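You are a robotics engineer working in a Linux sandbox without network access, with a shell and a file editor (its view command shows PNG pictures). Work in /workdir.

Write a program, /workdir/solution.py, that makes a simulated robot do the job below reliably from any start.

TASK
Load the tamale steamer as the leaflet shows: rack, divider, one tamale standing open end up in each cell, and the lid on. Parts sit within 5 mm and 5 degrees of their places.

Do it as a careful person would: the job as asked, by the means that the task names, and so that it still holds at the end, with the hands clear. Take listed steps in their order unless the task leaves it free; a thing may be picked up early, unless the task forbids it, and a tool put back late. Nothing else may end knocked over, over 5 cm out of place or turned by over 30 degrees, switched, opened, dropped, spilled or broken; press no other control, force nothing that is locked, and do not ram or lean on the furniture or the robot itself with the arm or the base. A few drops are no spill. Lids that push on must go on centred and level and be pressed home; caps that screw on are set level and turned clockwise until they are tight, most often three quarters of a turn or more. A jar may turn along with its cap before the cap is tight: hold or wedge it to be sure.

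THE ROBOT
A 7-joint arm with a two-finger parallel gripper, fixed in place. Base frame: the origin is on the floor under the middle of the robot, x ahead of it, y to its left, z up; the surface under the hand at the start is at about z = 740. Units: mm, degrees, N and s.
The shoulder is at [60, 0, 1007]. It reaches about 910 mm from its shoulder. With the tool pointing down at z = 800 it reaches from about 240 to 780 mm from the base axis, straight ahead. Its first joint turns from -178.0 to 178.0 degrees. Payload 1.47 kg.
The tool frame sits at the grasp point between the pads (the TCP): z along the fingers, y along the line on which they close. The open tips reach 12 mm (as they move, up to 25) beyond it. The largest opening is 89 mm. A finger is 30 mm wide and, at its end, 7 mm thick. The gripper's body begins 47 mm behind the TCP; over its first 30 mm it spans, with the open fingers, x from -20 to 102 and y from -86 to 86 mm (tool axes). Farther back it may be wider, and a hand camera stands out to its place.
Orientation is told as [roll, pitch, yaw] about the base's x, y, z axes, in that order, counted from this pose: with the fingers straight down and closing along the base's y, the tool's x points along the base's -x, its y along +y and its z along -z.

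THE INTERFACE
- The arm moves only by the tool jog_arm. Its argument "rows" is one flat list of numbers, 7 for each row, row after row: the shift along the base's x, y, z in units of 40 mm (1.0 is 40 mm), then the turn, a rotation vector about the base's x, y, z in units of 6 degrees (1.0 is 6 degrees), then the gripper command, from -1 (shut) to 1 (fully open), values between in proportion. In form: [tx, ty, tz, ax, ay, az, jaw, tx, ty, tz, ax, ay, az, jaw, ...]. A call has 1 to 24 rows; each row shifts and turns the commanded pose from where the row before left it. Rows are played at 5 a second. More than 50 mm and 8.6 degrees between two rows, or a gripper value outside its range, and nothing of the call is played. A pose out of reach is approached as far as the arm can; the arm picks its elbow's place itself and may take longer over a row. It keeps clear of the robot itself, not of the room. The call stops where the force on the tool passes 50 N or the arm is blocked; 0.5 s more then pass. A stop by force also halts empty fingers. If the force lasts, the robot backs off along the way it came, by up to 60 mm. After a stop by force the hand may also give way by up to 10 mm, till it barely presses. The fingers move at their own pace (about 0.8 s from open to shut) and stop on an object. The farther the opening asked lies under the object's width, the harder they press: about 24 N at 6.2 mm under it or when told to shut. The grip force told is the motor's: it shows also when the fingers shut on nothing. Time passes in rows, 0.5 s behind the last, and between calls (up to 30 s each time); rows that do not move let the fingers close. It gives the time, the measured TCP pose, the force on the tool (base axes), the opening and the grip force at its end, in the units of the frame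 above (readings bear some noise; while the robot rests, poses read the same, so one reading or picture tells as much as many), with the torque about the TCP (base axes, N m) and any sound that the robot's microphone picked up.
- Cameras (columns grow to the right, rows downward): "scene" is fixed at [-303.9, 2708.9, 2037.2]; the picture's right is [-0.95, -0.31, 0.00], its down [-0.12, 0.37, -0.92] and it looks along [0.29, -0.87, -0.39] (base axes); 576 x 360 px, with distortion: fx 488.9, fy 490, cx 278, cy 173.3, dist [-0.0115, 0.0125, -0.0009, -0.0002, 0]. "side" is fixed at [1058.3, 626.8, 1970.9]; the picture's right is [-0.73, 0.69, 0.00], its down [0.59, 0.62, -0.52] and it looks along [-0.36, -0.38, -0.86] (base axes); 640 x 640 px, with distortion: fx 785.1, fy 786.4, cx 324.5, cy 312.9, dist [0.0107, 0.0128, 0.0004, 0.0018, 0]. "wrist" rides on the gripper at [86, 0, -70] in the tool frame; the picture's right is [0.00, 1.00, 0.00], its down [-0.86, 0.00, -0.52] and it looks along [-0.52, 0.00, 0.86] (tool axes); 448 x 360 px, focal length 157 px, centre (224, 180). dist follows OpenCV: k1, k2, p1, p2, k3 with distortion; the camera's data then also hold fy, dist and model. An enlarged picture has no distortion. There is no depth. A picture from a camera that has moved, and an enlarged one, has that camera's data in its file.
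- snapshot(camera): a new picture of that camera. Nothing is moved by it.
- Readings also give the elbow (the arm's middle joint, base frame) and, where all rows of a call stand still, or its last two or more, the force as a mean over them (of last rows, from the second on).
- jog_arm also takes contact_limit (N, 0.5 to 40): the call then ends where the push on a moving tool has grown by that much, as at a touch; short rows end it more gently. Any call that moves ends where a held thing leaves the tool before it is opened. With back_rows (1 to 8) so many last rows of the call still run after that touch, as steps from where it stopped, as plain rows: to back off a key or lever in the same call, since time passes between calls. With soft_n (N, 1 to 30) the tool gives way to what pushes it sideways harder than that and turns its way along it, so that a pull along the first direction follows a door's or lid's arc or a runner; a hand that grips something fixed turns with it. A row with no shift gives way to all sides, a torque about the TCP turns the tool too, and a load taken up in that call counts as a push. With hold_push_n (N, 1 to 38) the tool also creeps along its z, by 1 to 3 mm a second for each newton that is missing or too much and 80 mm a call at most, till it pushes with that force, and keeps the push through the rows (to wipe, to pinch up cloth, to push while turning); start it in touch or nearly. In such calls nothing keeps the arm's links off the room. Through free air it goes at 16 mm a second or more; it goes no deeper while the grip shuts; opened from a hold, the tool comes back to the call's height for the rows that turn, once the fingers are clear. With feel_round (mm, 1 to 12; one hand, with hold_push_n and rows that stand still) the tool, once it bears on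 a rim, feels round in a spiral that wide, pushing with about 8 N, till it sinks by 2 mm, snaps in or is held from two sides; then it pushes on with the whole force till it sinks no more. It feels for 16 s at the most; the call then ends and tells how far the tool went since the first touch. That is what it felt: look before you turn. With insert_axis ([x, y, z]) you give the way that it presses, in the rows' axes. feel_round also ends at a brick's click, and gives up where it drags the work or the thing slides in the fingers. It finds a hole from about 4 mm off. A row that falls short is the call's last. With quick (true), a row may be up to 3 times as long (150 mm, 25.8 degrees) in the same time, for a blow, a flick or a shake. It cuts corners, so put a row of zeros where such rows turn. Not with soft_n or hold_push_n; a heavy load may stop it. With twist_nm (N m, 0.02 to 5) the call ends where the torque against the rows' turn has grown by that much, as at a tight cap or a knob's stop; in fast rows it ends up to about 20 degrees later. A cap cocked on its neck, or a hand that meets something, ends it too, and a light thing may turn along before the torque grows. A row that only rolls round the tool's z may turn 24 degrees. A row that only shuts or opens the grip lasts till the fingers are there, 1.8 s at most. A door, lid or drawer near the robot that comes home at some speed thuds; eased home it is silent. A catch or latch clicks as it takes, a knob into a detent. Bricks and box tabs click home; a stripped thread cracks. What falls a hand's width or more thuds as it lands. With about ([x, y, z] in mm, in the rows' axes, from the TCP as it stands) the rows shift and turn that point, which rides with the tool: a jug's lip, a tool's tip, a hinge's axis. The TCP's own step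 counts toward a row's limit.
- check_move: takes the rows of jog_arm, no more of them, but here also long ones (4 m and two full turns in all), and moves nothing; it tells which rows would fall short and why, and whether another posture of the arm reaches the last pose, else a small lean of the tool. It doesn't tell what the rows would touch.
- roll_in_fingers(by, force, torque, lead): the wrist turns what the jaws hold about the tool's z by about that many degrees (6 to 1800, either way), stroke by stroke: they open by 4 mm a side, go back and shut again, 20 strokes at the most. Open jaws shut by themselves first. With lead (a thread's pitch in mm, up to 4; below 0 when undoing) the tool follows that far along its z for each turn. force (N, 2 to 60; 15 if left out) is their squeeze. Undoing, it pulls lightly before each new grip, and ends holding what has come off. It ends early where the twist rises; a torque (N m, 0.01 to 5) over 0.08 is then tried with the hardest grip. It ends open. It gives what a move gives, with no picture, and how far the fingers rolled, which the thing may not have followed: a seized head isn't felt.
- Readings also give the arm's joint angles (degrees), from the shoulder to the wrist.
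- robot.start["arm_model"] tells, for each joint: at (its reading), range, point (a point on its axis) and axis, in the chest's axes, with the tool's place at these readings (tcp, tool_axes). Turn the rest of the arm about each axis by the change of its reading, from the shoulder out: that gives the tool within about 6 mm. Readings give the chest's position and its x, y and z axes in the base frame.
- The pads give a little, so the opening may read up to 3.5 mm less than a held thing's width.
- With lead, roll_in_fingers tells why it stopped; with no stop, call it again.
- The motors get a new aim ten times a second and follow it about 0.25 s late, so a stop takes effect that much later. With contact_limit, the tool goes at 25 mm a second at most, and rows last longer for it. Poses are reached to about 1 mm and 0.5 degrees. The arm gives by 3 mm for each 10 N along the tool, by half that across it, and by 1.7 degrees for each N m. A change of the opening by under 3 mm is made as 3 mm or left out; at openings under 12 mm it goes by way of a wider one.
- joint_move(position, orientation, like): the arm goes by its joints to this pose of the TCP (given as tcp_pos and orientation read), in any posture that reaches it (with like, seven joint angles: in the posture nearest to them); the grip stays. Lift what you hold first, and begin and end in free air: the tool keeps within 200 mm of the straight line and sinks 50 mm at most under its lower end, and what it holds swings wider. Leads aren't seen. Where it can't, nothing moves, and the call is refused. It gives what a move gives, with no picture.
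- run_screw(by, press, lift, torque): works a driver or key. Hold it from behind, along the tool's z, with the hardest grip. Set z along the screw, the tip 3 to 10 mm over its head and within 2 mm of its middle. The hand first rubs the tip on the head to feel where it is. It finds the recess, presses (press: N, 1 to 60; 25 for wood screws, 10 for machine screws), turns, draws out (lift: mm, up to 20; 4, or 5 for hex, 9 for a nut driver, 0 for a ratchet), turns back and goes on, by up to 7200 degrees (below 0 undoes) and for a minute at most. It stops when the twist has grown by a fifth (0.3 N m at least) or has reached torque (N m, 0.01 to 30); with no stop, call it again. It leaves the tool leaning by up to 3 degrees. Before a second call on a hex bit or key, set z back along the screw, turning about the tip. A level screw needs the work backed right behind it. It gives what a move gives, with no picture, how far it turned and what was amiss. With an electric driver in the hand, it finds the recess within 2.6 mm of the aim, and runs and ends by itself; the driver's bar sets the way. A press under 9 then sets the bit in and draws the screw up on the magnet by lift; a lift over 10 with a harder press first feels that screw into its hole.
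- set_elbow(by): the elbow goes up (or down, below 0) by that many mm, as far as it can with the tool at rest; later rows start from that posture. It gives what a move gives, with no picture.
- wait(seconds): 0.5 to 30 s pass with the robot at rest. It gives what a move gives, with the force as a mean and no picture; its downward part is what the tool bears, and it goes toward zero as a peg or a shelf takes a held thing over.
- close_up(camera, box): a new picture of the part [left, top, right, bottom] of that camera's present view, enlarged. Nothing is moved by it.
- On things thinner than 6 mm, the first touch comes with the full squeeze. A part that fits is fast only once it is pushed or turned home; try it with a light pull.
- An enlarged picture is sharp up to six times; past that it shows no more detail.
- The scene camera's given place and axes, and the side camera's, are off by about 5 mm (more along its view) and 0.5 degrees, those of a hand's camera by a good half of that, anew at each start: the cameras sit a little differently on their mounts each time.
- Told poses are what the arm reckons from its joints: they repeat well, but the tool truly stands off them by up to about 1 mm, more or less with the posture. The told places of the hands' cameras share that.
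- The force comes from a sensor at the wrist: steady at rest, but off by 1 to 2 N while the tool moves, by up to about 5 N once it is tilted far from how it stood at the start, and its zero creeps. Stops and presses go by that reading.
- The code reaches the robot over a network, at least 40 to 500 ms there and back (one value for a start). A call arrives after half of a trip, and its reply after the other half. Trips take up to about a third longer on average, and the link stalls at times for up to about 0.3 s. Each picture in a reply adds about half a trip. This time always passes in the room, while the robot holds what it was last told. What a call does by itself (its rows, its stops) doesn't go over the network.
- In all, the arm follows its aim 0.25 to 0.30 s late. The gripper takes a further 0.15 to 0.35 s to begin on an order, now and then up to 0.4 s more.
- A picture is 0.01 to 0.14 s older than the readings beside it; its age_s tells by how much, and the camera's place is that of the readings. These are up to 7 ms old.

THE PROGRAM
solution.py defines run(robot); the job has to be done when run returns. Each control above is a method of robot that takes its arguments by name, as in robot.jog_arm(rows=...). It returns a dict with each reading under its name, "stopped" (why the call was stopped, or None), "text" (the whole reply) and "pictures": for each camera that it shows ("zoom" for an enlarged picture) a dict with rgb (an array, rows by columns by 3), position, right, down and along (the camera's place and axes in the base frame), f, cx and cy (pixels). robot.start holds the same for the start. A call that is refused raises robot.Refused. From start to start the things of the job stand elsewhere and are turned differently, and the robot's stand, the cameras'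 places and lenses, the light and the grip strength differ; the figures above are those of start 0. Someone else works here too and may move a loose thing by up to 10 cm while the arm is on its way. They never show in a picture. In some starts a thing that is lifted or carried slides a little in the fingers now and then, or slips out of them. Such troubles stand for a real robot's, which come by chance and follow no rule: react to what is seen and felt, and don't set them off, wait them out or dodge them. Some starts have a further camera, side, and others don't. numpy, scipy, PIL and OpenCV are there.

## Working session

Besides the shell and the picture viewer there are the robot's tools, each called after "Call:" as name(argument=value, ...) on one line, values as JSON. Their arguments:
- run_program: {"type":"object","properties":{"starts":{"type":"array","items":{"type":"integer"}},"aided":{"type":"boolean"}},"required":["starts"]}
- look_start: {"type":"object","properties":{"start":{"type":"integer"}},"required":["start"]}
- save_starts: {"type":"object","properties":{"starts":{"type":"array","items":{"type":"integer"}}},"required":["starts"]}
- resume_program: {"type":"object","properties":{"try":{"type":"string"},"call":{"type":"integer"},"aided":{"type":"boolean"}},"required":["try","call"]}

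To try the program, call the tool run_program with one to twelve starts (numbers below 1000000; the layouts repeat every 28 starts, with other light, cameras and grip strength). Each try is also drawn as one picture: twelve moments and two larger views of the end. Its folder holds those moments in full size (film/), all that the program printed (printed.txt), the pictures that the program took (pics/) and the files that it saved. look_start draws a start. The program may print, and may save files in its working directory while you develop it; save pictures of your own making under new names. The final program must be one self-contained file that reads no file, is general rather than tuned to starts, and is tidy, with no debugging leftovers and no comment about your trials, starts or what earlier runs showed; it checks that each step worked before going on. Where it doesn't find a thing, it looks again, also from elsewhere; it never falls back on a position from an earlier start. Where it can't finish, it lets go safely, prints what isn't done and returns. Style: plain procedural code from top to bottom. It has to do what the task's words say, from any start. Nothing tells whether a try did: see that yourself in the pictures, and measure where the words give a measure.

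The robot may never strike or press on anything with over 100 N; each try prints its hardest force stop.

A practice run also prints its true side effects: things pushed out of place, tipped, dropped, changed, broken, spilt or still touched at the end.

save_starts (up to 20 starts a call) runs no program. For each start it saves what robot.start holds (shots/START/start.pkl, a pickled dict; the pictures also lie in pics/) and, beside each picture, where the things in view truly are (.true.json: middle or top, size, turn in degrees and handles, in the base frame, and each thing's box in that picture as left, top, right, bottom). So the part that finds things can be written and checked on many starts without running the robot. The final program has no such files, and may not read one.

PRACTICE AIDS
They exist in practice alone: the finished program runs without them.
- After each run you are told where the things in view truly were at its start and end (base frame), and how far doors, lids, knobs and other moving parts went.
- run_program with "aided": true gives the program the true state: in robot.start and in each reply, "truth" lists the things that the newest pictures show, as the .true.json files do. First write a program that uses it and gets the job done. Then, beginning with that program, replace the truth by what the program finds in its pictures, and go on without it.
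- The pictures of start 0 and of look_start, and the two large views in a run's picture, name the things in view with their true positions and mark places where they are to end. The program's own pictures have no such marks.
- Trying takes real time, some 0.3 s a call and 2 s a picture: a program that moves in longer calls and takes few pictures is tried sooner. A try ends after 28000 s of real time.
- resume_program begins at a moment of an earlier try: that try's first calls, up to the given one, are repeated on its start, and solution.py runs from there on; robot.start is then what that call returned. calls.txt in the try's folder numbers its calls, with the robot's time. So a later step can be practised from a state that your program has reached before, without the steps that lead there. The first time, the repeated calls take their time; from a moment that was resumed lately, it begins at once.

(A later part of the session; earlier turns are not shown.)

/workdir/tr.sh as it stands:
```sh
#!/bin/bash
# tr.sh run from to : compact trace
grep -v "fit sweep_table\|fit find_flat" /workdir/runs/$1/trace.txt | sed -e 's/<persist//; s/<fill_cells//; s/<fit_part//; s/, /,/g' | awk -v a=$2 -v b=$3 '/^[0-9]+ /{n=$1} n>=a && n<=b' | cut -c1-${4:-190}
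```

Call:
run_program(starts=[4,9,10,3], aided=true)

```text
start 4: the program ran to its end; ended at 685 s after 360 calls; force stops 0; side effects: none; picture: runs/018_start4/film.png
truly, at the start (base frame, mm): steamer pot middle [485.0, 129.0, 819.0], turned 5.0 degrees; steamer rack middle [437.0, -164.0, 814.0], turned 6.0 degrees; steamer divider middle [730.0, -115.0, 796.0], turned 157.0 degrees; husk tamale middle [438.0, 560.0, 768.0], turned -98.0 degrees; husk tamale middle [428.0, 483.0, 768.0], turned -98.0 degrees; husk tamale middle [418.0, 405.0, 768.0], turned -98.0 degrees; husk tamale middle [408.0, 328.0, 768.0], turned -98.0 degrees; husk tamale middle [580.0, 502.0, 768.0], turned -98.0 degrees; husk tamale middle [570.0, 425.0, 768.0], turned -98.0 degrees; husk tamale middle [560.0, 347.0, 768.0], turned -98.0 degrees; steamer lid middle [424.0, -421.0, 766.0], turned 103.0 degrees
truly, at the end (base frame, mm): steamer pot middle [485.0, 129.0, 819.0], turned 5.0 degrees; steamer rack middle [476.0, -117.0, 786.0], turned -30.0 degrees; steamer divider middle [730.0, -115.0, 796.0], turned 157.0 degrees; husk tamale middle [438.0, 560.0, 768.0], turned -98.0 degrees; husk tamale middle [428.0, 483.0, 768.0], turned -98.0 degrees; husk tamale middle [418.0, 405.0, 768.0], turned -98.0 degrees; husk tamale middle [408.0, 328.0, 768.0], turned -98.0 degrees; husk tamale middle [580.0, 502.0, 768.0], turned -98.0 degrees; husk tamale middle [570.0, 425.0, 768.0], turned -98.0 degrees; husk tamale middle [560.0, 347.0, 768.0], turned -98.0 degrees; steamer lid middle [424.0, -421.0, 766.0], turned 103.0 degrees
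DROP rack 119
Mishap: dropped.
Mishap: the rack is not in the fingers as it should be.
Mishap: the rack is not in the fingers as it should be.
Mishap: the rack is not where it should be.
Mishap: a place is out of the arm's reach.
Mishap: the rack is not in the fingers as it should be.
Mishap: the rack is not where it should be.
Mishap: the rack is not in the fingers as it should be.
Mishap: the rack is not in the fingers as it should be.
Mishap: the rack is not where it should be.
Mishap: the rack is not in the fingers as it should be.
Mishap: the rack is not where it should be.
Stopped, as it went wrong too often. Not done: rack, divider, tamales, lid.

start 9: the program ran to its end; ended at 1447 s after 517 calls; force stops 0; side effects: steamer divider on the floor; picture: runs/018_start9/film.png
truly, at the start (base frame, mm): steamer pot middle [584.0, -2.0, 819.0], turned 4.0 degrees; steamer rack middle [465.0, -261.0, 814.0], turned -84.0 degrees; steamer divider middle [752.0, -286.0, 796.0], turned 62.0 degrees; husk tamale middle [411.0, 415.0, 768.0], turned -89.0 degrees; husk tamale middle [413.0, 337.0, 768.0], turned -89.0 degrees; husk tamale middle [414.0, 259.0, 768.0], turned -89.0 degrees; husk tamale middle [415.0, 181.0, 768.0], turned -89.0 degrees; husk tamale middle [560.0, 378.0, 768.0], turned -89.0 degrees; husk tamale middle [561.0, 300.0, 768.0], turned -89.0 degrees; husk tamale middle [562.0, 222.0, 768.0], turned -89.0 degrees; steamer lid middle [509.0, -493.0, 766.0], turned 87.0 degrees; tamale board middle [488.0, 299.0, 746.0], turned -89.0 degrees
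truly, at the end (base frame, mm): husk tamale middle [411.0, 415.0, 768.0], turned -89.0 degrees; husk tamale middle [413.0, 337.0, 768.0], turned -89.0 degrees; husk tamale middle [414.0, 259.0, 768.0], turned -89.0 degrees; husk tamale middle [560.0, 378.0, 768.0], turned -89.0 degrees; husk tamale middle [561.0, 300.0, 768.0], turned -89.0 degrees; tamale board middle [488.0, 299.0, 746.0], turned -89.0 degrees; steamer leaflet middle [893.0, 231.0, 873.0], turned -92.0 degrees
DROP rack 124
Mishap: dropped.
solution.py:1350: UserWarning: Gimbal lock detected. Setting third angle to zero since it is not possible to uniquely determine all angles.
  put_down(world, goal)
Mishap: the rack is not in the fingers as it should be.
Mishap: the rack is not where it should be.
Mishap: the rack is not in the fingers as it should be.
Mishap: the rack is not where it should be.
DROP rack 46
Mishap: dropped.
DROP divider 109
Mishap: dropped.
Mishap: the divider is not where it should be.
Mishap: the divider is not where it should be.
Mishap: the divider is not where it should be.
Mishap: the divider is not where it should be.
Mishap: the divider is not where it should be.
Mishap: the divider is not where it should be.
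Mishap: the divider is not where it should be.
Mishap: the divider is not where it should be.
Mishap: the divider is not where it should be.
Mishap: the divider is not where it should be.
Mishap: the divider is not where it should be.
Stopped, as it went wrong too often. Not done: divider, tamales, lid.

start 10: the program ran to its end; ended at 955 s after 447 calls; force stops 0; side effects: none; picture: runs/018_start10/film.png
truly, at the start (base frame, mm): steamer pot middle [456.0, 0.0, 819.0], turned 1.0 degrees; steamer rack middle [395.0, -234.0, 814.0], turned -92.0 degrees; steamer divider middle [620.0, -227.0, 796.0], turned -65.0 degrees; husk tamale middle [410.0, 412.0, 768.0], turned -90.0 degrees; husk tamale middle [410.0, 334.0, 768.0], turned -90.0 degrees; husk tamale middle [410.0, 256.0, 768.0], turned -90.0 degrees; husk tamale middle [411.0, 178.0, 768.0], turned -90.0 degrees; husk tamale middle [558.0, 373.0, 768.0], turned -90.0 degrees; husk tamale middle [558.0, 295.0, 768.0], turned -90.0 degrees; husk tamale middle [558.0, 217.0, 768.0], turned -90.0 degrees; tamale board middle [485.0, 295.0, 746.0], turned -90.0 degrees
truly, at the end (base frame, mm): steamer pot middle [413.0, 37.0, 819.0], turned 23.0 degrees; steamer rack middle [392.0, -281.0, 786.0], turned 164.0 degrees; steamer divider middle [625.0, -233.0, 796.0], turned -62.0 degrees; steamer lid middle [507.0, -511.0, 766.0], turned -65.0 degrees
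DROP rack 153
Mishap: dropped.
DROP rack 83
Mishap: dropped.
Mishap: the rack is not to be seen.
Mishap: a place is out of the arm's reach.
Mishap: the rack is not in the fingers as it should be.
Mishap: the rack is not in the fingers as it should be.
Mishap: the rack is not in the fingers as it should be.
Mishap: the rack is not in the fingers as it should be.
Mishap: the rack is not in the fingers as it should be.
Mishap: the rack is not in the fingers as it should be.
Mishap: the rack is not in the fingers as it should be.
Mishap: the rack is not in the fingers as it should be.
Stopped, as it went wrong too often. Not done: rack, divider, tamales, lid.

start 3: the program ran to its end; ended at 811 s after 399 calls; force stops 0; side effects: steamer tamale is still touched; picture: runs/018_start3/film.png
truly, at the start (base frame, mm): steamer pot middle [612.0, 110.0, 819.0], turned -4.0 degrees; steamer rack middle [496.0, -119.0, 814.0], turned -169.0 degrees; steamer divider middle [754.0, -118.0, 796.0], turned 91.0 degrees; husk tamale middle [490.0, 543.0, 768.0], turned -89.0 degrees; husk tamale middle [492.0, 465.0, 768.0], turned -89.0 degrees; husk tamale middle [493.0, 387.0, 768.0], turned -89.0 degrees; husk tamale middle [495.0, 309.0, 768.0], turned -89.0 degrees; husk tamale middle [639.0, 506.0, 768.0], turned -89.0 degrees; husk tamale middle [641.0, 428.0, 768.0], turned -89.0 degrees; husk tamale middle [642.0, 350.0, 768.0], turned -89.0 degrees; steamer lid middle [581.0, -371.0, 766.0], turned -17.0 degrees
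truly, at the end (base frame, mm): steamer pot middle [612.0, 110.0, 819.0], turned -4.0 degrees; steamer rack middle [613.0, 110.0, 818.0], turned -4.0 degrees; steamer divider middle [616.0, 112.0, 826.0], turned -158.0 degrees; husk tamale middle [490.0, 543.0, 768.0], turned -89.0 degrees; husk tamale middle [492.0, 465.0, 768.0], turned -89.0 degrees; husk tamale middle [493.0, 387.0, 768.0], turned -89.0 degrees; husk tamale middle [576.0, 250.0, 974.0], turned -4.0 degrees; husk tamale middle [639.0, 506.0, 768.0], turned -89.0 degrees; husk tamale middle [641.0, 428.0, 768.0], turned -89.0 degrees; husk tamale middle [642.0, 350.0, 768.0], turned -89.0 degrees; steamer lid middle [581.0, -374.0, 766.0], turned -17.0 degrees; tamale board middle [568.0, 427.0, 746.0], turned -89.0 degrees; steamer leaflet middle [910.0, 358.0, 873.0], turned -88.0 degrees
Mishap: the rack is not where it should be.
DROP rack 129
Mishap: dropped.
solution.py:1350: UserWarning: Gimbal lock detected. Setting third angle to zero since it is not possible to uniquely determine all angles.
  put_down(world, goal)
Mishap: the rack is not in the fingers as it should be.
Mishap: the rack is not where it should be.
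Mishap: the rack is not in the fingers as it should be.
Mishap: the rack is not where it should be.
DROP rack 30
Mishap: dropped.
DROP divider 144
Mishap: dropped.
DROP divider 31
Mishap: dropped.
'dev stop'
```

```bash
cd /workdir; cat > tq.sh <<'E'
#!/bin/bash
# tq.sh run from to [width]: trace without surveys
./tr.sh $1 $2 $3 400 | grep -v 'fit look_into_pot\|travel<survey\|travel<view\|PIC.*survey\|fit_closely deck\|back_off<back_off\|PIC.*look_from_two' | sed -e 's/ cmd [0-9.]*//' | cut -c1-${4:-150}
E
chmod +x tq.sh; ./tq.sh 018_start4 44 150 | grep -v set_opening
```

```text
    search rack 184 q 0.19 [484.0,129.0,724.0] tilt 4 truth [([572.0,-136.0,786.0],125)]
    search rack 59 q 0.66 [585.0,-77.0,828.0] tilt 126 truth [([572.0,-136.0,786.0],125)]
    plan rack ([510.0,-147.0,740.0],'tilt',0,'lean',80) 0.3s
60 117.7 travel<move [556.3,-216.1,882.9] [-3.4,-46.4,82.5] F [0.0,-2.1,0.2] w 88.8 0.1 q [-40,35,-1,90,40,84,44] 
61 118.6 travel<move [555.6,-221.3,833.2] [0.1,-46.2,78.2] F [-0.3,-2.1,0.4] w 88.8 0.0 q [-39,40,-1,89,41,80,44] 
62 PIC 22 inspect<move
    fit fit_closely rack q 0.65 [584.9,-76.2,827.8] err [-5.8,117.5,-0.7] yaw 149.8 tilt 125.0/125 0.1s
    plan rack ([510.0,-147.0,740.0],'tilt',0,'lean',80) 0.4s
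63 120.6 travel<pick_up<move [532.4,-213.7,832.6] [-16.3,-44.7,81.2] F [-0.2,-2.3,0.0] w 88.8 0.1 q [-41,27,0,111,53,65,30] 
65 126.2 jog<take_hold<pick_up [563.8,-164.4,778.7] [-16.3,-44.7,81.1] F [-0.1,-2.6,0.1] w 43.9 0.0 q [-37,33,3,112,59,56,28] 
67 129.6 jog<pick_up<move [563.6,-164.4,828.1] [-16.6,-44.6,81.3] F [0.1,-2.3,-1.1] w 13.6 28.1 q [-37,27,3,113,56,59,32] 
68 132.4 travel<put_down<move [578.6,-142.8,889.4] [-64.5,8.0,178.6] F [0.0,-2.7,-0.9] w 13.6 27.8 q [-39,43,2,83,50,97,-54] 
69 134.8 travel<put_down<move [508.8,-160.9,942.2] [9.5,78.5,-58.5] F [-0.1,-1.8,-0.9] w 13.6 27.9 q [-39,61,1,52,43,135,-141] 
70 135.9 travel<put_down<move [514.3,-158.8,891.4] [0.6,80.0,-69.5] F [0.0,-2.3,-0.5] w 13.6 27.7 q [-40,65,1,52,42,132,-141] 
71 PIC 23 inspect_grip<put_down<move
    fit inspect_grip rack q 0.25 [510.1,-148.4,788.8] err [-0.9,-0.4,-0.2] yaw -41.7 tilt 0.2/0 0.1s
    fit inspect_grip rack q 0.28 [510.0,-148.7,787.2] err [-1.0,-0.7,-1.8] yaw -41.9 tilt 2.6/0 0.2s
MISHAP the rack is not in the fingers as it should be
73 139.7 travel<put_down<back_off [579.6,-140.0,870.2] [-64.5,6.2,178.5] F [-0.4,-2.5,-0.8] w 13.6 27.9 q [-37,45,1,83,50,96,-54] 
74 142.1 travel<put_down<back_off [563.2,-163.8,829.0] [-16.4,-44.5,81.1] F [0.0,-2.3,-1.1] w 13.6 27.7 q [-34,26,-1,113,58,60,32] 
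75 PIC 24 inspect_grip<put_down<back_off
    fit inspect_grip rack q 0.13 [585.3,-76.2,878.3] err [-5.4,117.5,-0.1] yaw 150.0 tilt 124.9/125 0.1s
    fit inspect_grip rack q 0.28 [584.7,-78.7,880.1] err [-6.1,115.0,1.6] yaw 150.0 tilt 126.4/125 0.2s
78 149.4 jog<let_go<back_off [544.4,-156.6,866.9] [-16.5,-44.5,81.3] F [0.0,-2.1,0.0] w 36.1 0.1 q [-34,19,-2,118,56,62,34] 
    plan rack ([510.0,-147.0,740.0],'tilt',0,'lean',80) 0.4s
92 175.7 travel<move [546.8,-201.8,933.9] [-4.4,-46.5,83.8] F [0.0,-1.8,0.5] w 88.8 0.0 q [-38,28,-2,92,41,88,46] 
93 176.7 travel<move [549.0,-215.6,835.9] [2.6,-45.9,74.4] F [-0.6,-1.9,0.0] w 88.8 0.1 q [-39,38,-1,92,41,79,46] 
94 PIC 30 inspect<move
    fit fit_closely rack q 0.66 [584.7,-70.8,828.9] err [1.0,117.7,0.5] yaw 149.7 tilt 125.2/125 0.1s
    plan rack ([510.0,-147.0,740.0],'tilt',0,'lean',80) 0.4s
95 179.5 travel<pick_up<move [525.1,-205.2,834.3] [-17.1,-44.9,78.6] F [0.2,-2.3,-0.2] w 88.8 0.0 q [-42,24,1,116,56,62,30] 
97 185.1 jog<take_hold<pick_up [558.8,-156.4,779.6] [-17.1,-44.9,78.6] F [-0.2,-2.3,0.1] w 43.9 0.1 q [-37,31,5,116,62,53,27] 
99 188.3 jog<pick_up<move [558.5,-156.5,829.4] [-16.5,-44.9,78.1] F [0.0,-2.2,-1.1] w 13.6 27.2 q [-37,24,4,117,59,56,33] 
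100 190.8 travel<put_down<move [582.8,-137.3,892.8] [-65.2,8.4,177.2] F [-0.1,-2.6,-1.4] w 13.6 27.8 q [-38,42,3,85,51,96,-54] 
101 193.3 travel<put_down<move [509.3,-160.9,941.6] [9.5,78.7,-58.2] F [0.4,-1.8,-0.8] w 13.6 28.1 q [-39,61,1,51,43,136,-141] 
102 194.2 travel<put_down<move [514.3,-159.4,893.0] [0.8,79.9,-69.0] F [0.2,-2.3,-0.7] w 13.6 28.4 q [-39,65,1,52,43,132,-141] 
103 PIC 31 inspect_grip<put_down<move
    fit inspect_grip rack q 0.28 [509.8,-148.7,791.1] err [-0.2,-0.7,0.1] yaw 69.4 tilt 0.1/0 0.1s
    fit inspect_grip rack q 0.28 [508.6,-146.5,786.8] err [-1.4,1.5,-4.2] yaw 69.2 tilt 5.8/0 0.2s
MISHAP the rack is not in the fingers as it should be
105 198.1 travel<put_down<back_off [585.1,-135.5,874.3] [-65.3,6.6,176.9] F [0.2,-2.5,-1.1] w 13.6 27.4 q [-37,44,1,84,52,95,-54] 
106 200.6 travel<put_down<back_off [558.5,-156.6,829.4] [-16.8,-44.6,78.5] F [-0.1,-2.4,-1.5] w 13.6 28.1 q [-33,24,0,117,61,57,32] 
107 PIC 32 inspect_grip<put_down<back_off
    fit inspect_grip rack q 0.26 [585.5,-70.7,878.8] err [0.8,117.8,1.4] yaw 149.7 tilt 125.0/125 0.1s
    fit inspect_grip rack q 0.28 [584.6,-73.3,879.1] err [-0.1,115.3,1.7] yaw 150.0 tilt 126.4/125 0.2s
110 207.9 jog<let_go<back_off [540.8,-148.9,867.5] [-16.7,-44.5,78.3] F [-0.3,-2.3,0.0] w 43.9 0.0 q [-33,16,-2,121,59,59,35] 
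    plan rack ([510.0,-147.0,740.0],'tilt',0,'lean',80) 0.4s
124 233.2 travel<move [466.9,76.0,1043.5] [0.2,0.1,-87.8] F [0.1,-0.4,0.0] w 88.3 0.0 q [11,-13,0,118,0,75,-82] 
125 236.9 travel<move [536.0,-196.1,925.1] [-27.7,-43.5,89.5] F [-0.1,-2.6,0.0] w 88.3 0.0 q [-39,14,-2,116,56,68,29] 
126 237.9 travel<move [525.5,-206.0,833.9] [-17.2,-44.9,78.8] F [0.2,-2.2,-0.4] w 88.3 0.1 q [-39,24,-3,116,57,63,29] 
127 PIC 38 inspect<move
    fit fit_closely rack q 0.06 [592.9,-72.2,830.2] err [64.5,113.9,1.8] yaw 155.9 tilt 124.0/125 0.1s
MISHAP the rack is not where it should be
    search rack 184 q 0.19 [484.0,129.0,724.0] tilt 2 truth [([520.0,-126.0,786.0],125)]
    search rack 59 q 0.63 [496.0,-70.0,828.0] tilt 126 truth [([520.0,-126.0,786.0],125)]
    plan rack ([510.0,-147.0,740.0],'tilt',0,'lean',80) 0.3s
147 286.8 travel<move [559.9,-203.0,831.9] [3.2,-46.6,113.1] F [-0.4,-1.0,0.8] w 88.3 0.1 q [-33,61,0,51,23,109,32] 
148 PIC 46 inspect<move
    fit fit_closely rack q 0.67 [496.3,-69.4,829.8] err [-32.2,116.6,1.4] yaw -163.9 tilt 125.3/125 0.1s
    plan rack ([510.0,-147.0,740.0],'tilt',0,'lean',80) 0.3s
149 289.5 travel<pick_up<move [538.6,-210.3,835.0] [-14.3,-45.1,117.2] F [-0.4,-1.9,0.7] w 88.3 0.0 q [-38,46,0,78,31,93,22] 
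```

```bash
cd /workdir && ls && wc -l src/* && cat mk.sh tr.sh tq.sh ed.py && cat src/10_head.py src/20_arm.py
```

```text
__pycache__
dev.py
ed.py
fit_tamale.py
kin.py
lib0.py
m2.py
m3.py
m4.py
meas.py
mk.sh
pics
runs
shots
solution.py
src
src_old
start0
tq.sh
tr.sh
viz
  145 src/10_head.py
  228 src/20_arm.py
  121 src/30_shapes.py
  178 src/40_vision.py
  395 src/50_finding.py
  370 src/60_job.py
  165 src/dev_aided.py
   11 src/dev_drop.py
   62 src/dev_tail.py
 1675 total
#!/bin/bash
cd /workdir; cat src/[0-9]*.py ${1:+$@} > solution.py; python3 -m py_compile solution.py && wc -l solution.py
#!/bin/bash
# tr.sh run from to : compact trace
grep -v "fit sweep_table\|fit find_flat" /workdir/runs/$1/trace.txt | sed -e 's/<persist//; s/<fill_cells//; s/<fit_part//; s/, /,/g' | awk -v a=$2 -v b=$3 '/^[0-9]+ /{n=$1} n>=a && n<=b' | cut -c1-${4:-190}
#!/bin/bash
# tq.sh run from to [width]: trace without surveys
./tr.sh $1 $2 $3 400 | grep -v 'fit look_into_pot\|travel<survey\|travel<view\|PIC.*survey\|fit_closely deck\|back_off<back_off\|PIC.*look_from_two' | sed -e 's/ cmd [0-9.]*//' | cut -c1-${4:-150}
def sub(p,a,b):
    s=open(p).read(); assert s.count(a)==1,(p,a,s.count(a)); open(p,'w').write(s.replace(a,b))
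def between(p,a,b,new):
    s=open(p).read(); i=s.index(a); j=s.index(b,i) if b else len(s); open(p,'w').write(s[:i]+new+s[j:])
H,A,S,VI,F,J=['src/'+n+'.py' for n in('10_head','20_arm','30_shapes','40_vision','50_finding','60_job')]
"""Loads the tamale steamer: rack, divider, seven upright tamales, lid.

Only the wrist camera is used. Things are found by fitting their outlines to the edges in its
pictures. A tamale is first stood up on the board, then taken from above and lowered into its cell.
Poses are 4 x 4 matrices in the base frame; lengths are in mm and angles in degrees.
"""
import cv2
import numpy as np
from numpy.linalg import inv
from scipy.optimize import least_squares
from scipy.spatial import ConvexHull
from scipy.spatial.transform import Rotation

# Sizes of the things; heights count from each thing's own foot.
TABLE_Z = 740.0
POT_RADIUS, POT_BORE, POT_HEIGHT, POT_FLOOR = 96.6, 92.6, 158.0, 4.0
HANDLE_REACH, HANDLE_HEIGHT, HANDLE_RADIUS = 124.0, 139.5, 4.5
RACK_RADIUS, RACK_DECK, RACK_HEIGHT, POST_RADIUS = 90.2, 26.0, 148.0, 7.0
DECK_THICKNESS, RACK_HOLE_RADIUS, RACK_HOLE_RINGS = 3.0, 2.9, ((21.6, 8), (39.6, 14), (57.6, 20), (75.6, 26))
LEG_RING, LEG_RADIUS = 73.3, 4.6
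VANE_RADIUS, VANE_HEIGHT, VANE_HALF = 88.7, 65.5, 1.0
TUBE_RADIUS, TUBE_BORE, TUBE_HEIGHT = 12.2, 8.0, 112.3
LID_RADIUS, LID_LIP, LID_EDGE, LID_HEIGHT = 99.0, 8.0, 9.6, 53.0
KNOB_RADIUS, KNOB_EDGE = 16.8, 49.5
TAMALE_WIDTH, TAMALE_THICKNESS, TAMALE_LENGTH = 47.0, 33.0, 114.0
BOARD_HALF_X, BOARD_HALF_Y, BOARD_HEIGHT = 155.0, 160.0, 12.0
LEAFLET_HALF_WIDTH, LEAFLET_DEPTH, LEAFLET_HEIGHT = 212.0, 148.0, 265.0

# A tamale's husk and tie as ovals (z, half width, half thickness, y), and its frayed rim.
HUSK_SECTIONS = ((-55.3, 19.8, 12.3, -2.8), (-48.2, 22.6, 16.2, -1.3), (-30.0, 23.9, 17.2, -1.0),
                 (0.0, 24.0, 17.0, -0.7), (25.0, 23.1, 14.6, -0.5), (50.0, 20.0, 13.0, 0.0))
TIE, TIE_HALF = (-12.9, 25.4, 18.1, -0.6), 2.0
RIM_HALF_WIDTHS = (19.6, 18.4, 17.2, 19.7, 19.2, 19.7, 20.1, 18.7, 17.8, 18.5, 17.5, 20.4, 20.5, 20.8, 20.9, 19.7, 19.2, 21.2,
                   21.1, 22.0, 21.7, 19.4, 19.7, 17.4, 19.8, 19.9, 19.8, 20.0, 18.8, 17.2, 18.2, 18.3, 19.3, 20.6, 19.9)
RIM_HEIGHTS = (58.9, 55.2, 52.1, 56.0, 58.7, 57.4, 54.3, 52.4, 53.3, 55.8, 58.3, 58.5, 55.6, 52.7, 52.2, 56.7, 58.7, 52.0,
               53.0, 58.7, 56.4, 52.1, 52.6, 56.3, 58.1, 58.3, 55.5, 53.4, 52.2, 54.4, 57.6, 58.8, 56.3, 52.4, 54.6)

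CELLS = 7
CELL_ANGLE = 360.0 / CELLS
CELL_RADIUS = 64.0

# Where the steel parts are held: the height of the pads on the post, tube or knob, and its width.
HOLDS = {"rack": (131, 2 * POST_RADIUS), "divider": (93, 2 * TUBE_RADIUS), "lid": (44, 2 * KNOB_RADIUS)}
# For a part that lies on its side: the height of the pads, and the hand's leans from its axis.
SIDE_HOLDS = {"rack": (88, (80, 90, 70, 60, 50)), "divider": (85, (60, 70, 50))}
# The tilts in which a part that has fallen over comes to rest on a level top.
RESTING_TILTS = {"rack": (125.3,), "divider": (90, 145.4), "lid": ()}

APPROACH = 80.0
FULL_OPENING = 88.8
SHOULDER = np.array([60.0, 0.0, 0.0])


class Mishap(Exception):
    """A step went wrong; a fresh look may mend it."""


# ---------------------------------------------------------------- poses

def shift(x, y, z):
    pose = np.eye(4)
    pose[:3, 3] = x, y, z
    return pose


def turn(axis, degrees):
    pose = np.eye(4)
    pose[:3, :3] = Rotation.from_euler(axis, degrees, degrees=True).as_matrix()
    return pose


def upright(x, y, z, yaw):
    return shift(x, y, z) @ turn("z", yaw)


def hand_down(yaw=0.0, lean=0.0):
    """Fingers down, the camera's side towards yaw; a positive lean raises the camera."""
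    return turn("z", yaw) @ turn("y", -lean) @ np.diag([1.0, -1.0, -1.0, 1.0])


def lying(x, y, z, yaw, pitch=0.0, roll=0.0):
    """A tamale on its side with its open end towards yaw."""
    return upright(x, y, z, yaw) @ turn("y", 90 - pitch) @ turn("z", roll - 90)


def turned(pose, angles, axis="z"):
    return [pose @ turn(axis, angle) for angle in angles]


def raised(pose, height):
    return shift(0, 0, height) @ pose


def apply(pose, points):
    """Points (n x 3) carried by one pose or by a stack of poses."""
    return points @ np.swapaxes(pose[..., :3, :3], -1, -2) + pose[..., None, :3, 3]


def heading(vector):
    return np.degrees(np.arctan2(vector[1], vector[0]))


def tilt(pose):
    return np.degrees(np.arccos(np.clip(pose[2, 2], -1, 1)))


def wrap(angle, period=360.0):
    return (angle + period / 2) % period - period / 2


def bearing(pose):
    """The direction of a pose from the shoulder."""
    return heading(pose[:3, 3] - SHOULDER)


def apart(pose, other):
    """Level distance between two poses."""
    return np.linalg.norm(pose[:2, 3] - other[:2, 3])


def mismatch(pose, other):
    """Distance and angle between two poses."""
    return (np.linalg.norm(pose[:3, 3] - other[:3, 3]),
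            np.degrees(Rotation.from_matrix(pose[:3, :3] @ other[:3, :3].T).magnitude()))


def nudge(pose, step):
    """The pose shifted and turned along and about its own axes."""
    change = shift(*step[:3])
    change[:3, :3] = Rotation.from_rotvec(step[3:], degrees=True).as_matrix()
    return pose @ change


def circle(radius, z, count):
    angles = np.arange(count) * 2 * np.pi / count
    return np.column_stack([radius * np.cos(angles), radius * np.sin(angles), np.full(count, float(z))])


def grid(reach, step, axes=((1, 0, 0), (0, 1, 0))):
    """Offsets that fill a disc in the plane of two axes."""
    steps = np.arange(-(reach // step), reach // step + 1) * step
    pairs = np.stack(np.meshgrid(steps, steps), -1).reshape(-1, 2)
    return pairs[np.hypot(*pairs.T) <= reach] @ np.array(axes, float)


# ---------------------------------------------------------------- the arm's kinematics

def read_arm_model(start):
    model = start["arm_model"]
    chest = np.eye(4)
    chest[:3, :3] = np.transpose(start["chest axes"])
    chest[:3, 3] = start["chest position"]
    axes = np.array(model["axis"]) @ chest[:3, :3].T
    tool = np.eye(4)
    tool[:3, :3] = Rotation.from_matrix(np.transpose(model["tool_axes"])).as_matrix()
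    tool[:3, 3] = model["tcp"]
    return {"at": np.array(model["at"]), "range": np.array(model["range"]), "tool": chest @ tool,
            "points": apply(chest, np.array(model["point"])),
            "axes": axes / np.linalg.norm(axes, axis=1, keepdims=True)}


def forward(arm, joints):
    """Tool poses, and a point and the direction of each joint's axis, for n x 7 joint angles."""
    chain = np.tile(np.eye(4), (len(joints), 1, 1))
    points, axes = [], []
    for point, axis, angle in zip(arm["points"], arm["axes"], np.radians(joints - arm["at"]).T):
        points.append(chain[:, :3, :3] @ point + chain[:, :3, 3])
        axes.append(chain[:, :3, :3] @ axis)
        link = np.tile(np.eye(4), (len(joints), 1, 1))
        link[:, :3, :3] = Rotation.from_rotvec(angle[:, None] * axis).as_matrix()
        link[:, :3, 3] = point - link[:, :3, :3] @ point
        chain = chain @ link
    return chain @ arm["tool"], np.stack(points, 1), np.stack(axes, 1)


def inverse(arm, poses):
    """Joint angles for a stack of tool poses, and which of the poses are in easy reach.

    The elbow stays up and the wrist is bent so that its bulk lies above the tool's axis.
    """
    poses = np.array(poses)
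    wrist = poses[:, :3, 3] - 250 * poses[:, :3, 2] - arm["points"][0]
    joints = np.tile([0.0, 25.0, 0.0, 90.0, 0.0, 70.0, 0.0], (len(poses), 1))
    joints[:, 0] = heading(wrist.T)
    for joint, column in ((4, 2), (6, 0)):
        tools, _, axes = forward(arm, joints)
        axis, have, want = axes[:, joint], tools[:, :3, column], poses[:, :3, column]
        along = (have * axis).sum(1) * (want * axis).sum(1)
        joints[:, joint] = np.degrees(np.arctan2((np.cross(have, want) * axis).sum(1), (have * want).sum(1) - along))
    free = [0, 1, 3, 4, 5, 6]
    for _ in range(25):
        tools, points, axes = forward(arm, joints)
        twist = Rotation.from_matrix(poses[:, :3, :3] @ np.swapaxes(tools[:, :3, :3], 1, 2)).as_rotvec()
        error = np.hstack([(poses[:, :3, 3] - tools[:, :3, 3]) / 300, twist])
        columns = np.concatenate([np.cross(axes, tools[:, None, :3, 3] - points) / 300, axes], 2)[:, free]
        step = np.linalg.solve(columns @ np.swapaxes(columns, 1, 2) + 1e-3 * np.eye(6), columns @ error[..., None])
        step = np.degrees(step[..., 0])
        joints[:, free] += step / np.maximum(1, np.abs(step).max(1, keepdims=True) / 25)
        joints = np.clip(wrap(joints), [-120, -45, 0, 36, -180, 15, -180], [120, 105, 0, 162, 180, 140, 180])
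    inside = ((joints > arm["range"][:, 0] + 6) & (joints < arm["range"][:, 1] - 6)).all(1)
    return joints, inside & (np.linalg.norm(error, axis=1) < 2e-3)


# ---------------------------------------------------------------- clearance

def tip_reach(opening):
    """How far the fingertips stand out beyond the TCP."""
    return np.interp(opening, [0, 35, 47, 62, 75, FULL_OPENING], [25, 25, 23.5, 21, 17, 12])


def hand_spheres(opening):
    """Spheres (x, y, z, radius; tool frame) that cover the fingers, the gripper's body and the camera."""
    tip, half = tip_reach(opening), opening / 2
    apex = np.interp(opening, [0, 35, 62, FULL_OPENING], [50, 62, 72, 80])
    spheres = [(0, 0, -150, 40), (0, 0, -190, 42), (0, 0, -235, 44), (-42, 0, -104, 27), (90, 0, -78, 21),
               (55, 0, -105, 10)]
    for side in (-1, 1):
        spheres += [(x, side * (half + 3.5), tip - back, 3.5) for x in (-12, 0, 12) for back in (3.5, 15, 28)]
        spheres += [(0, side * (half + 6), tip - back, 8) for back in (18, 30)]
        spheres += [(x, side * (half + 10), tip - 47, 8) for x in (-7, 7)]
        spheres += [(0, side * (apex + half + 10) / 2, tip - 63, 10), (0, side * apex, tip - 80, 10),
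                    (0, side * 28, -70, 27), (0, side * 22, -110, 33), (0, side * 45, -160, 12)]
    return np.array(spheres + [(0, 0, -70, 25)], float)


def load_spheres(kind):
    """Spheres that cover a carried thing, in its own frame."""
    if kind == "tamale":
        return np.array([(x, 0, z, 16.5) for x in (-7, 7) for z in (-40, -20, 0, 20, 40)])
    radius, top = {"rack": (RACK_RADIUS, RACK_DECK), "divider": (VANE_RADIUS, VANE_HEIGHT),
                   "lid": (LID_RADIUS, LID_EDGE)}[kind]
    count = CELLS if kind == "divider" else 24
    rings = [circle(r, z, count) for r in (radius - 5, radius / 2) for z in (5, top / 2, top - 5)]
    centres = np.vstack([*rings, circle(BLOCKS[kind][-1][3] - 5, BLOCKS[kind][-1][5] - 5, 6)])
    return np.column_stack([centres, np.full(len(centres), 5.0)])


def underside(kind, pose):
    """The height of a thing's lowest point."""
    spheres = load_spheres(kind)
    return (apply(pose, spheres[:, :3])[:, 2] - spheres[:, 3]).min()


# Blocks that cover each thing, in its own frame: x, half length, half width, rounding, bottom, top, wall.
BLOCKS = {
    "pot": [(0, 0, 0, POT_RADIUS, 0, POT_HEIGHT, POT_RADIUS - POT_BORE),
            (-112, 8, 27, 9, 130, 146, np.inf), (112, 8, 27, 9, 130, 146, np.inf)],
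    "rack": [(0, 0, 0, RACK_RADIUS, 0, RACK_DECK, np.inf), (0, 0, 0, POST_RADIUS, 0, RACK_HEIGHT, np.inf)],
    "divider": [(0, 0, 0, VANE_RADIUS, 0, VANE_HEIGHT, np.inf), (0, 0, 0, TUBE_RADIUS, 0, TUBE_HEIGHT, np.inf)],
    "lid": [(0, 0, 0, LID_RADIUS, 0, 18, np.inf), (0, 0, 0, 55, 0, 27, np.inf),
            (0, 0, 0, KNOB_RADIUS, 0, LID_HEIGHT, np.inf)],
    "tamale": [(0, 7, 0, 16.5, -57, 20, np.inf), (0, 8, 0, 14.5, 20, 58, np.inf)],
    "board": [(0, BOARD_HALF_X, BOARD_HALF_Y, 0, 0, BOARD_HEIGHT, np.inf)],
    "leaflet": [(LEAFLET_DEPTH * k / 8 + 30, 30, LEAFLET_HALF_WIDTH, 0, 0, LEAFLET_HEIGHT * (k + 1) / 8, np.inf)
                for k in range(8)]}


def kind_of(name):
    return name.split()[0]


def gap_to_things(world, centres, radii, ignore=()):
    """For each set of spheres (centres: n x m x 3), the least gap to the table and the things on it."""
    gap = centres[..., 2] - (0 if "table" in ignore else TABLE_Z)
    for name, pose in world["things"].items():
        if name in ignore:
            continue
        x, y, z = np.moveaxis(apply(inv(pose), centres), -1, 0)
        for middle, length, width, rounding, bottom, top, wall in BLOCKS[kind_of(name)]:
            along, across = np.abs(x - middle) - length, np.abs(y) - width
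            side = np.hypot(np.maximum(along, 0), np.maximum(across, 0)) + np.minimum(np.maximum(along, across), 0)
            side, end = np.maximum(side - rounding, rounding - side - wall), np.maximum(z - top, bottom - z)
            outside = np.hypot(np.maximum(side, 0), np.maximum(end, 0))
            gap = np.minimum(gap, outside + np.minimum(np.maximum(side, end), 0))
    return (gap - radii).min(-1)


def clearance(world, joints, opening, load=None, ignore=()):
    """The least gap of the arm, the hand and its load (kind, pose in the tool frame) in each posture."""
    tools, points, axes = forward(world["arm"], joints)
    spheres = hand_spheres(opening)
    if load:
        carried = load_spheres(load[0])
        spheres = np.vstack([spheres, np.column_stack([apply(load[1], carried[:, :3]), carried[:, 3]])])
    elbow, wrist = points[:, 3], points[:, 4]
    links = [wrist, wrist + 55 * axes[:, 5], wrist - 55 * axes[:, 5], wrist - 90 * axes[:, 4],
             wrist - 180 * axes[:, 4], (elbow + wrist) / 2, elbow]
    centres = np.concatenate([apply(tools, spheres[:, :3]), np.stack(links, 1)], 1)
    return gap_to_things(world, centres, np.r_[spheres[:, 3], 50, 46, 46, 60, 55, 55, 70], ignore)


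def room(world, poses, opening, ignore=()):
    """The clearance at each of the tool poses; -inf where one is out of reach."""
    gaps = np.full(len(poses), -np.inf)
    if len(poses):
        joints, reached = inverse(world["arm"], poses)
        if reached.any():
            gaps[reached] = clearance(world, joints[reached], opening, ignore=ignore)
    return gaps


# ---------------------------------------------------------------- moving

def note(world, reply, aim=None):
    """Keeps the robot's newest readings and the pose that it is told to hold. Tells whether it was stopped."""
    world["tool"] = shift(*reply["tcp_pos"]) @ turn("xyz", reply["orientation"]) @ np.diag([-1.0, 1.0, -1.0, 1.0])
    world["joints"] = np.array(reply["joint angles"])
    world["opening"], world["grip force"] = reply["grip_width"], reply["finger_force"]
    stopped = reply.get("stopped") or ""
    world["aim"] = world["tool"] if aim is None or stopped else aim
    if world["held"]:
        kind = kind_of(world["held"])
        shut = world["opening"] < world["width"] - 7 or "left the tool" in stopped
        if world["grip force"] < 1 if kind == "tamale" else shut:
            world["held"] = None
            raise Mishap(f"the {kind} slipped out of the fingers")
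    return bool(stopped)


def jog(world, goal, step=30.0, **options):
    """Moves the tool straight to a pose, step mm a row. Tells whether it was stopped on the way."""
    way = goal[:3, 3] - world["aim"][:3, 3]
    twist = Rotation.from_matrix(goal[:3, :3] @ world["aim"][:3, :3].T).as_rotvec(degrees=True)
    count = int(max(1, np.ceil(np.linalg.norm(way) / step), np.ceil(np.linalg.norm(twist) / 5)))
    row = [*(way / count / 40).tolist(), *(twist / count / 6).tolist(), world["jaw"]]
    for done in range(0, count, 24):
        if note(world, world["robot"].jog_arm(rows=row * min(24, count - done), **options), goal):
            return True
    return False


def set_opening(world, opening):
    world["jaw"] = float(np.clip(2 * opening / FULL_OPENING - 1, -1, 1))
    note(world, world["robot"].jog_arm(rows=[0, 0, 0, 0, 0, 0, world["jaw"]] * 3), world["aim"])


def subdivided(route, most):
    """The postures that follow the first of a route, with more between them where a joint turns over most degrees."""
    return np.vstack([np.linspace(a, b, 2 + int(np.abs(b - a).max() / most))[1:] for a, b in zip(route, route[1:])])


def clear_route(world, end):
    """Postures that lead to the end posture, rising on the way as far as is needed to clear everything."""
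    start, load = world["joints"], world["held"] and (kind_of(world["held"]), world["grip"])
    gap = clearance(world, np.array([start, end]), world["opening"], load).min()
    lifts = [(a, b) for a in range(0, 41, 5) for b in range(0, 41, 5)]
    for lift in sorted(lifts, key=lambda lift: sum(lift) + max(lift)):
        vias = [joints + by * np.array([0, -1, 0, 0, 0, np.cos(np.radians(joints[4])), 0])
                for joints, by in zip((start, end), lift) if by]
        route = [start, *vias, end]
        if clearance(world, subdivided(route, 1.5), world["opening"], load).min() >= min(20, gap - max(2, gap / 3)):
            return subdivided(route, 140)
    raise Mishap("there is no clear way for the arm")


def travel(world, goal):
    """Takes the tool to a pose through free air: straight if it is near, else by the joints."""
    distance, angle = mismatch(goal, world["aim"])
    if distance < 25 and angle < 12:
        stopped = distance + angle > 0.3 and jog(world, goal, 8)
    else:
        (end,), (reached,) = inverse(world["arm"], [goal])
        if not reached:
            raise Mishap("a place is out of the arm's reach")
        route, stopped = clear_route(world, end), False
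        for joints, pose in zip(route, [*forward(world["arm"], route)[0][:-1], goal]):
            angles = Rotation.from_matrix(pose[:3, :3] @ np.diag([-1.0, 1.0, -1.0])).as_euler("xyz", degrees=True)
            stopped = stopped or note(world, world["robot"].joint_move(
                position=pose[:3, 3].tolist(), orientation=angles.tolist(), like=joints.tolist()), pose)
    if stopped:
        raise Mishap("the arm was stopped on its way")
```

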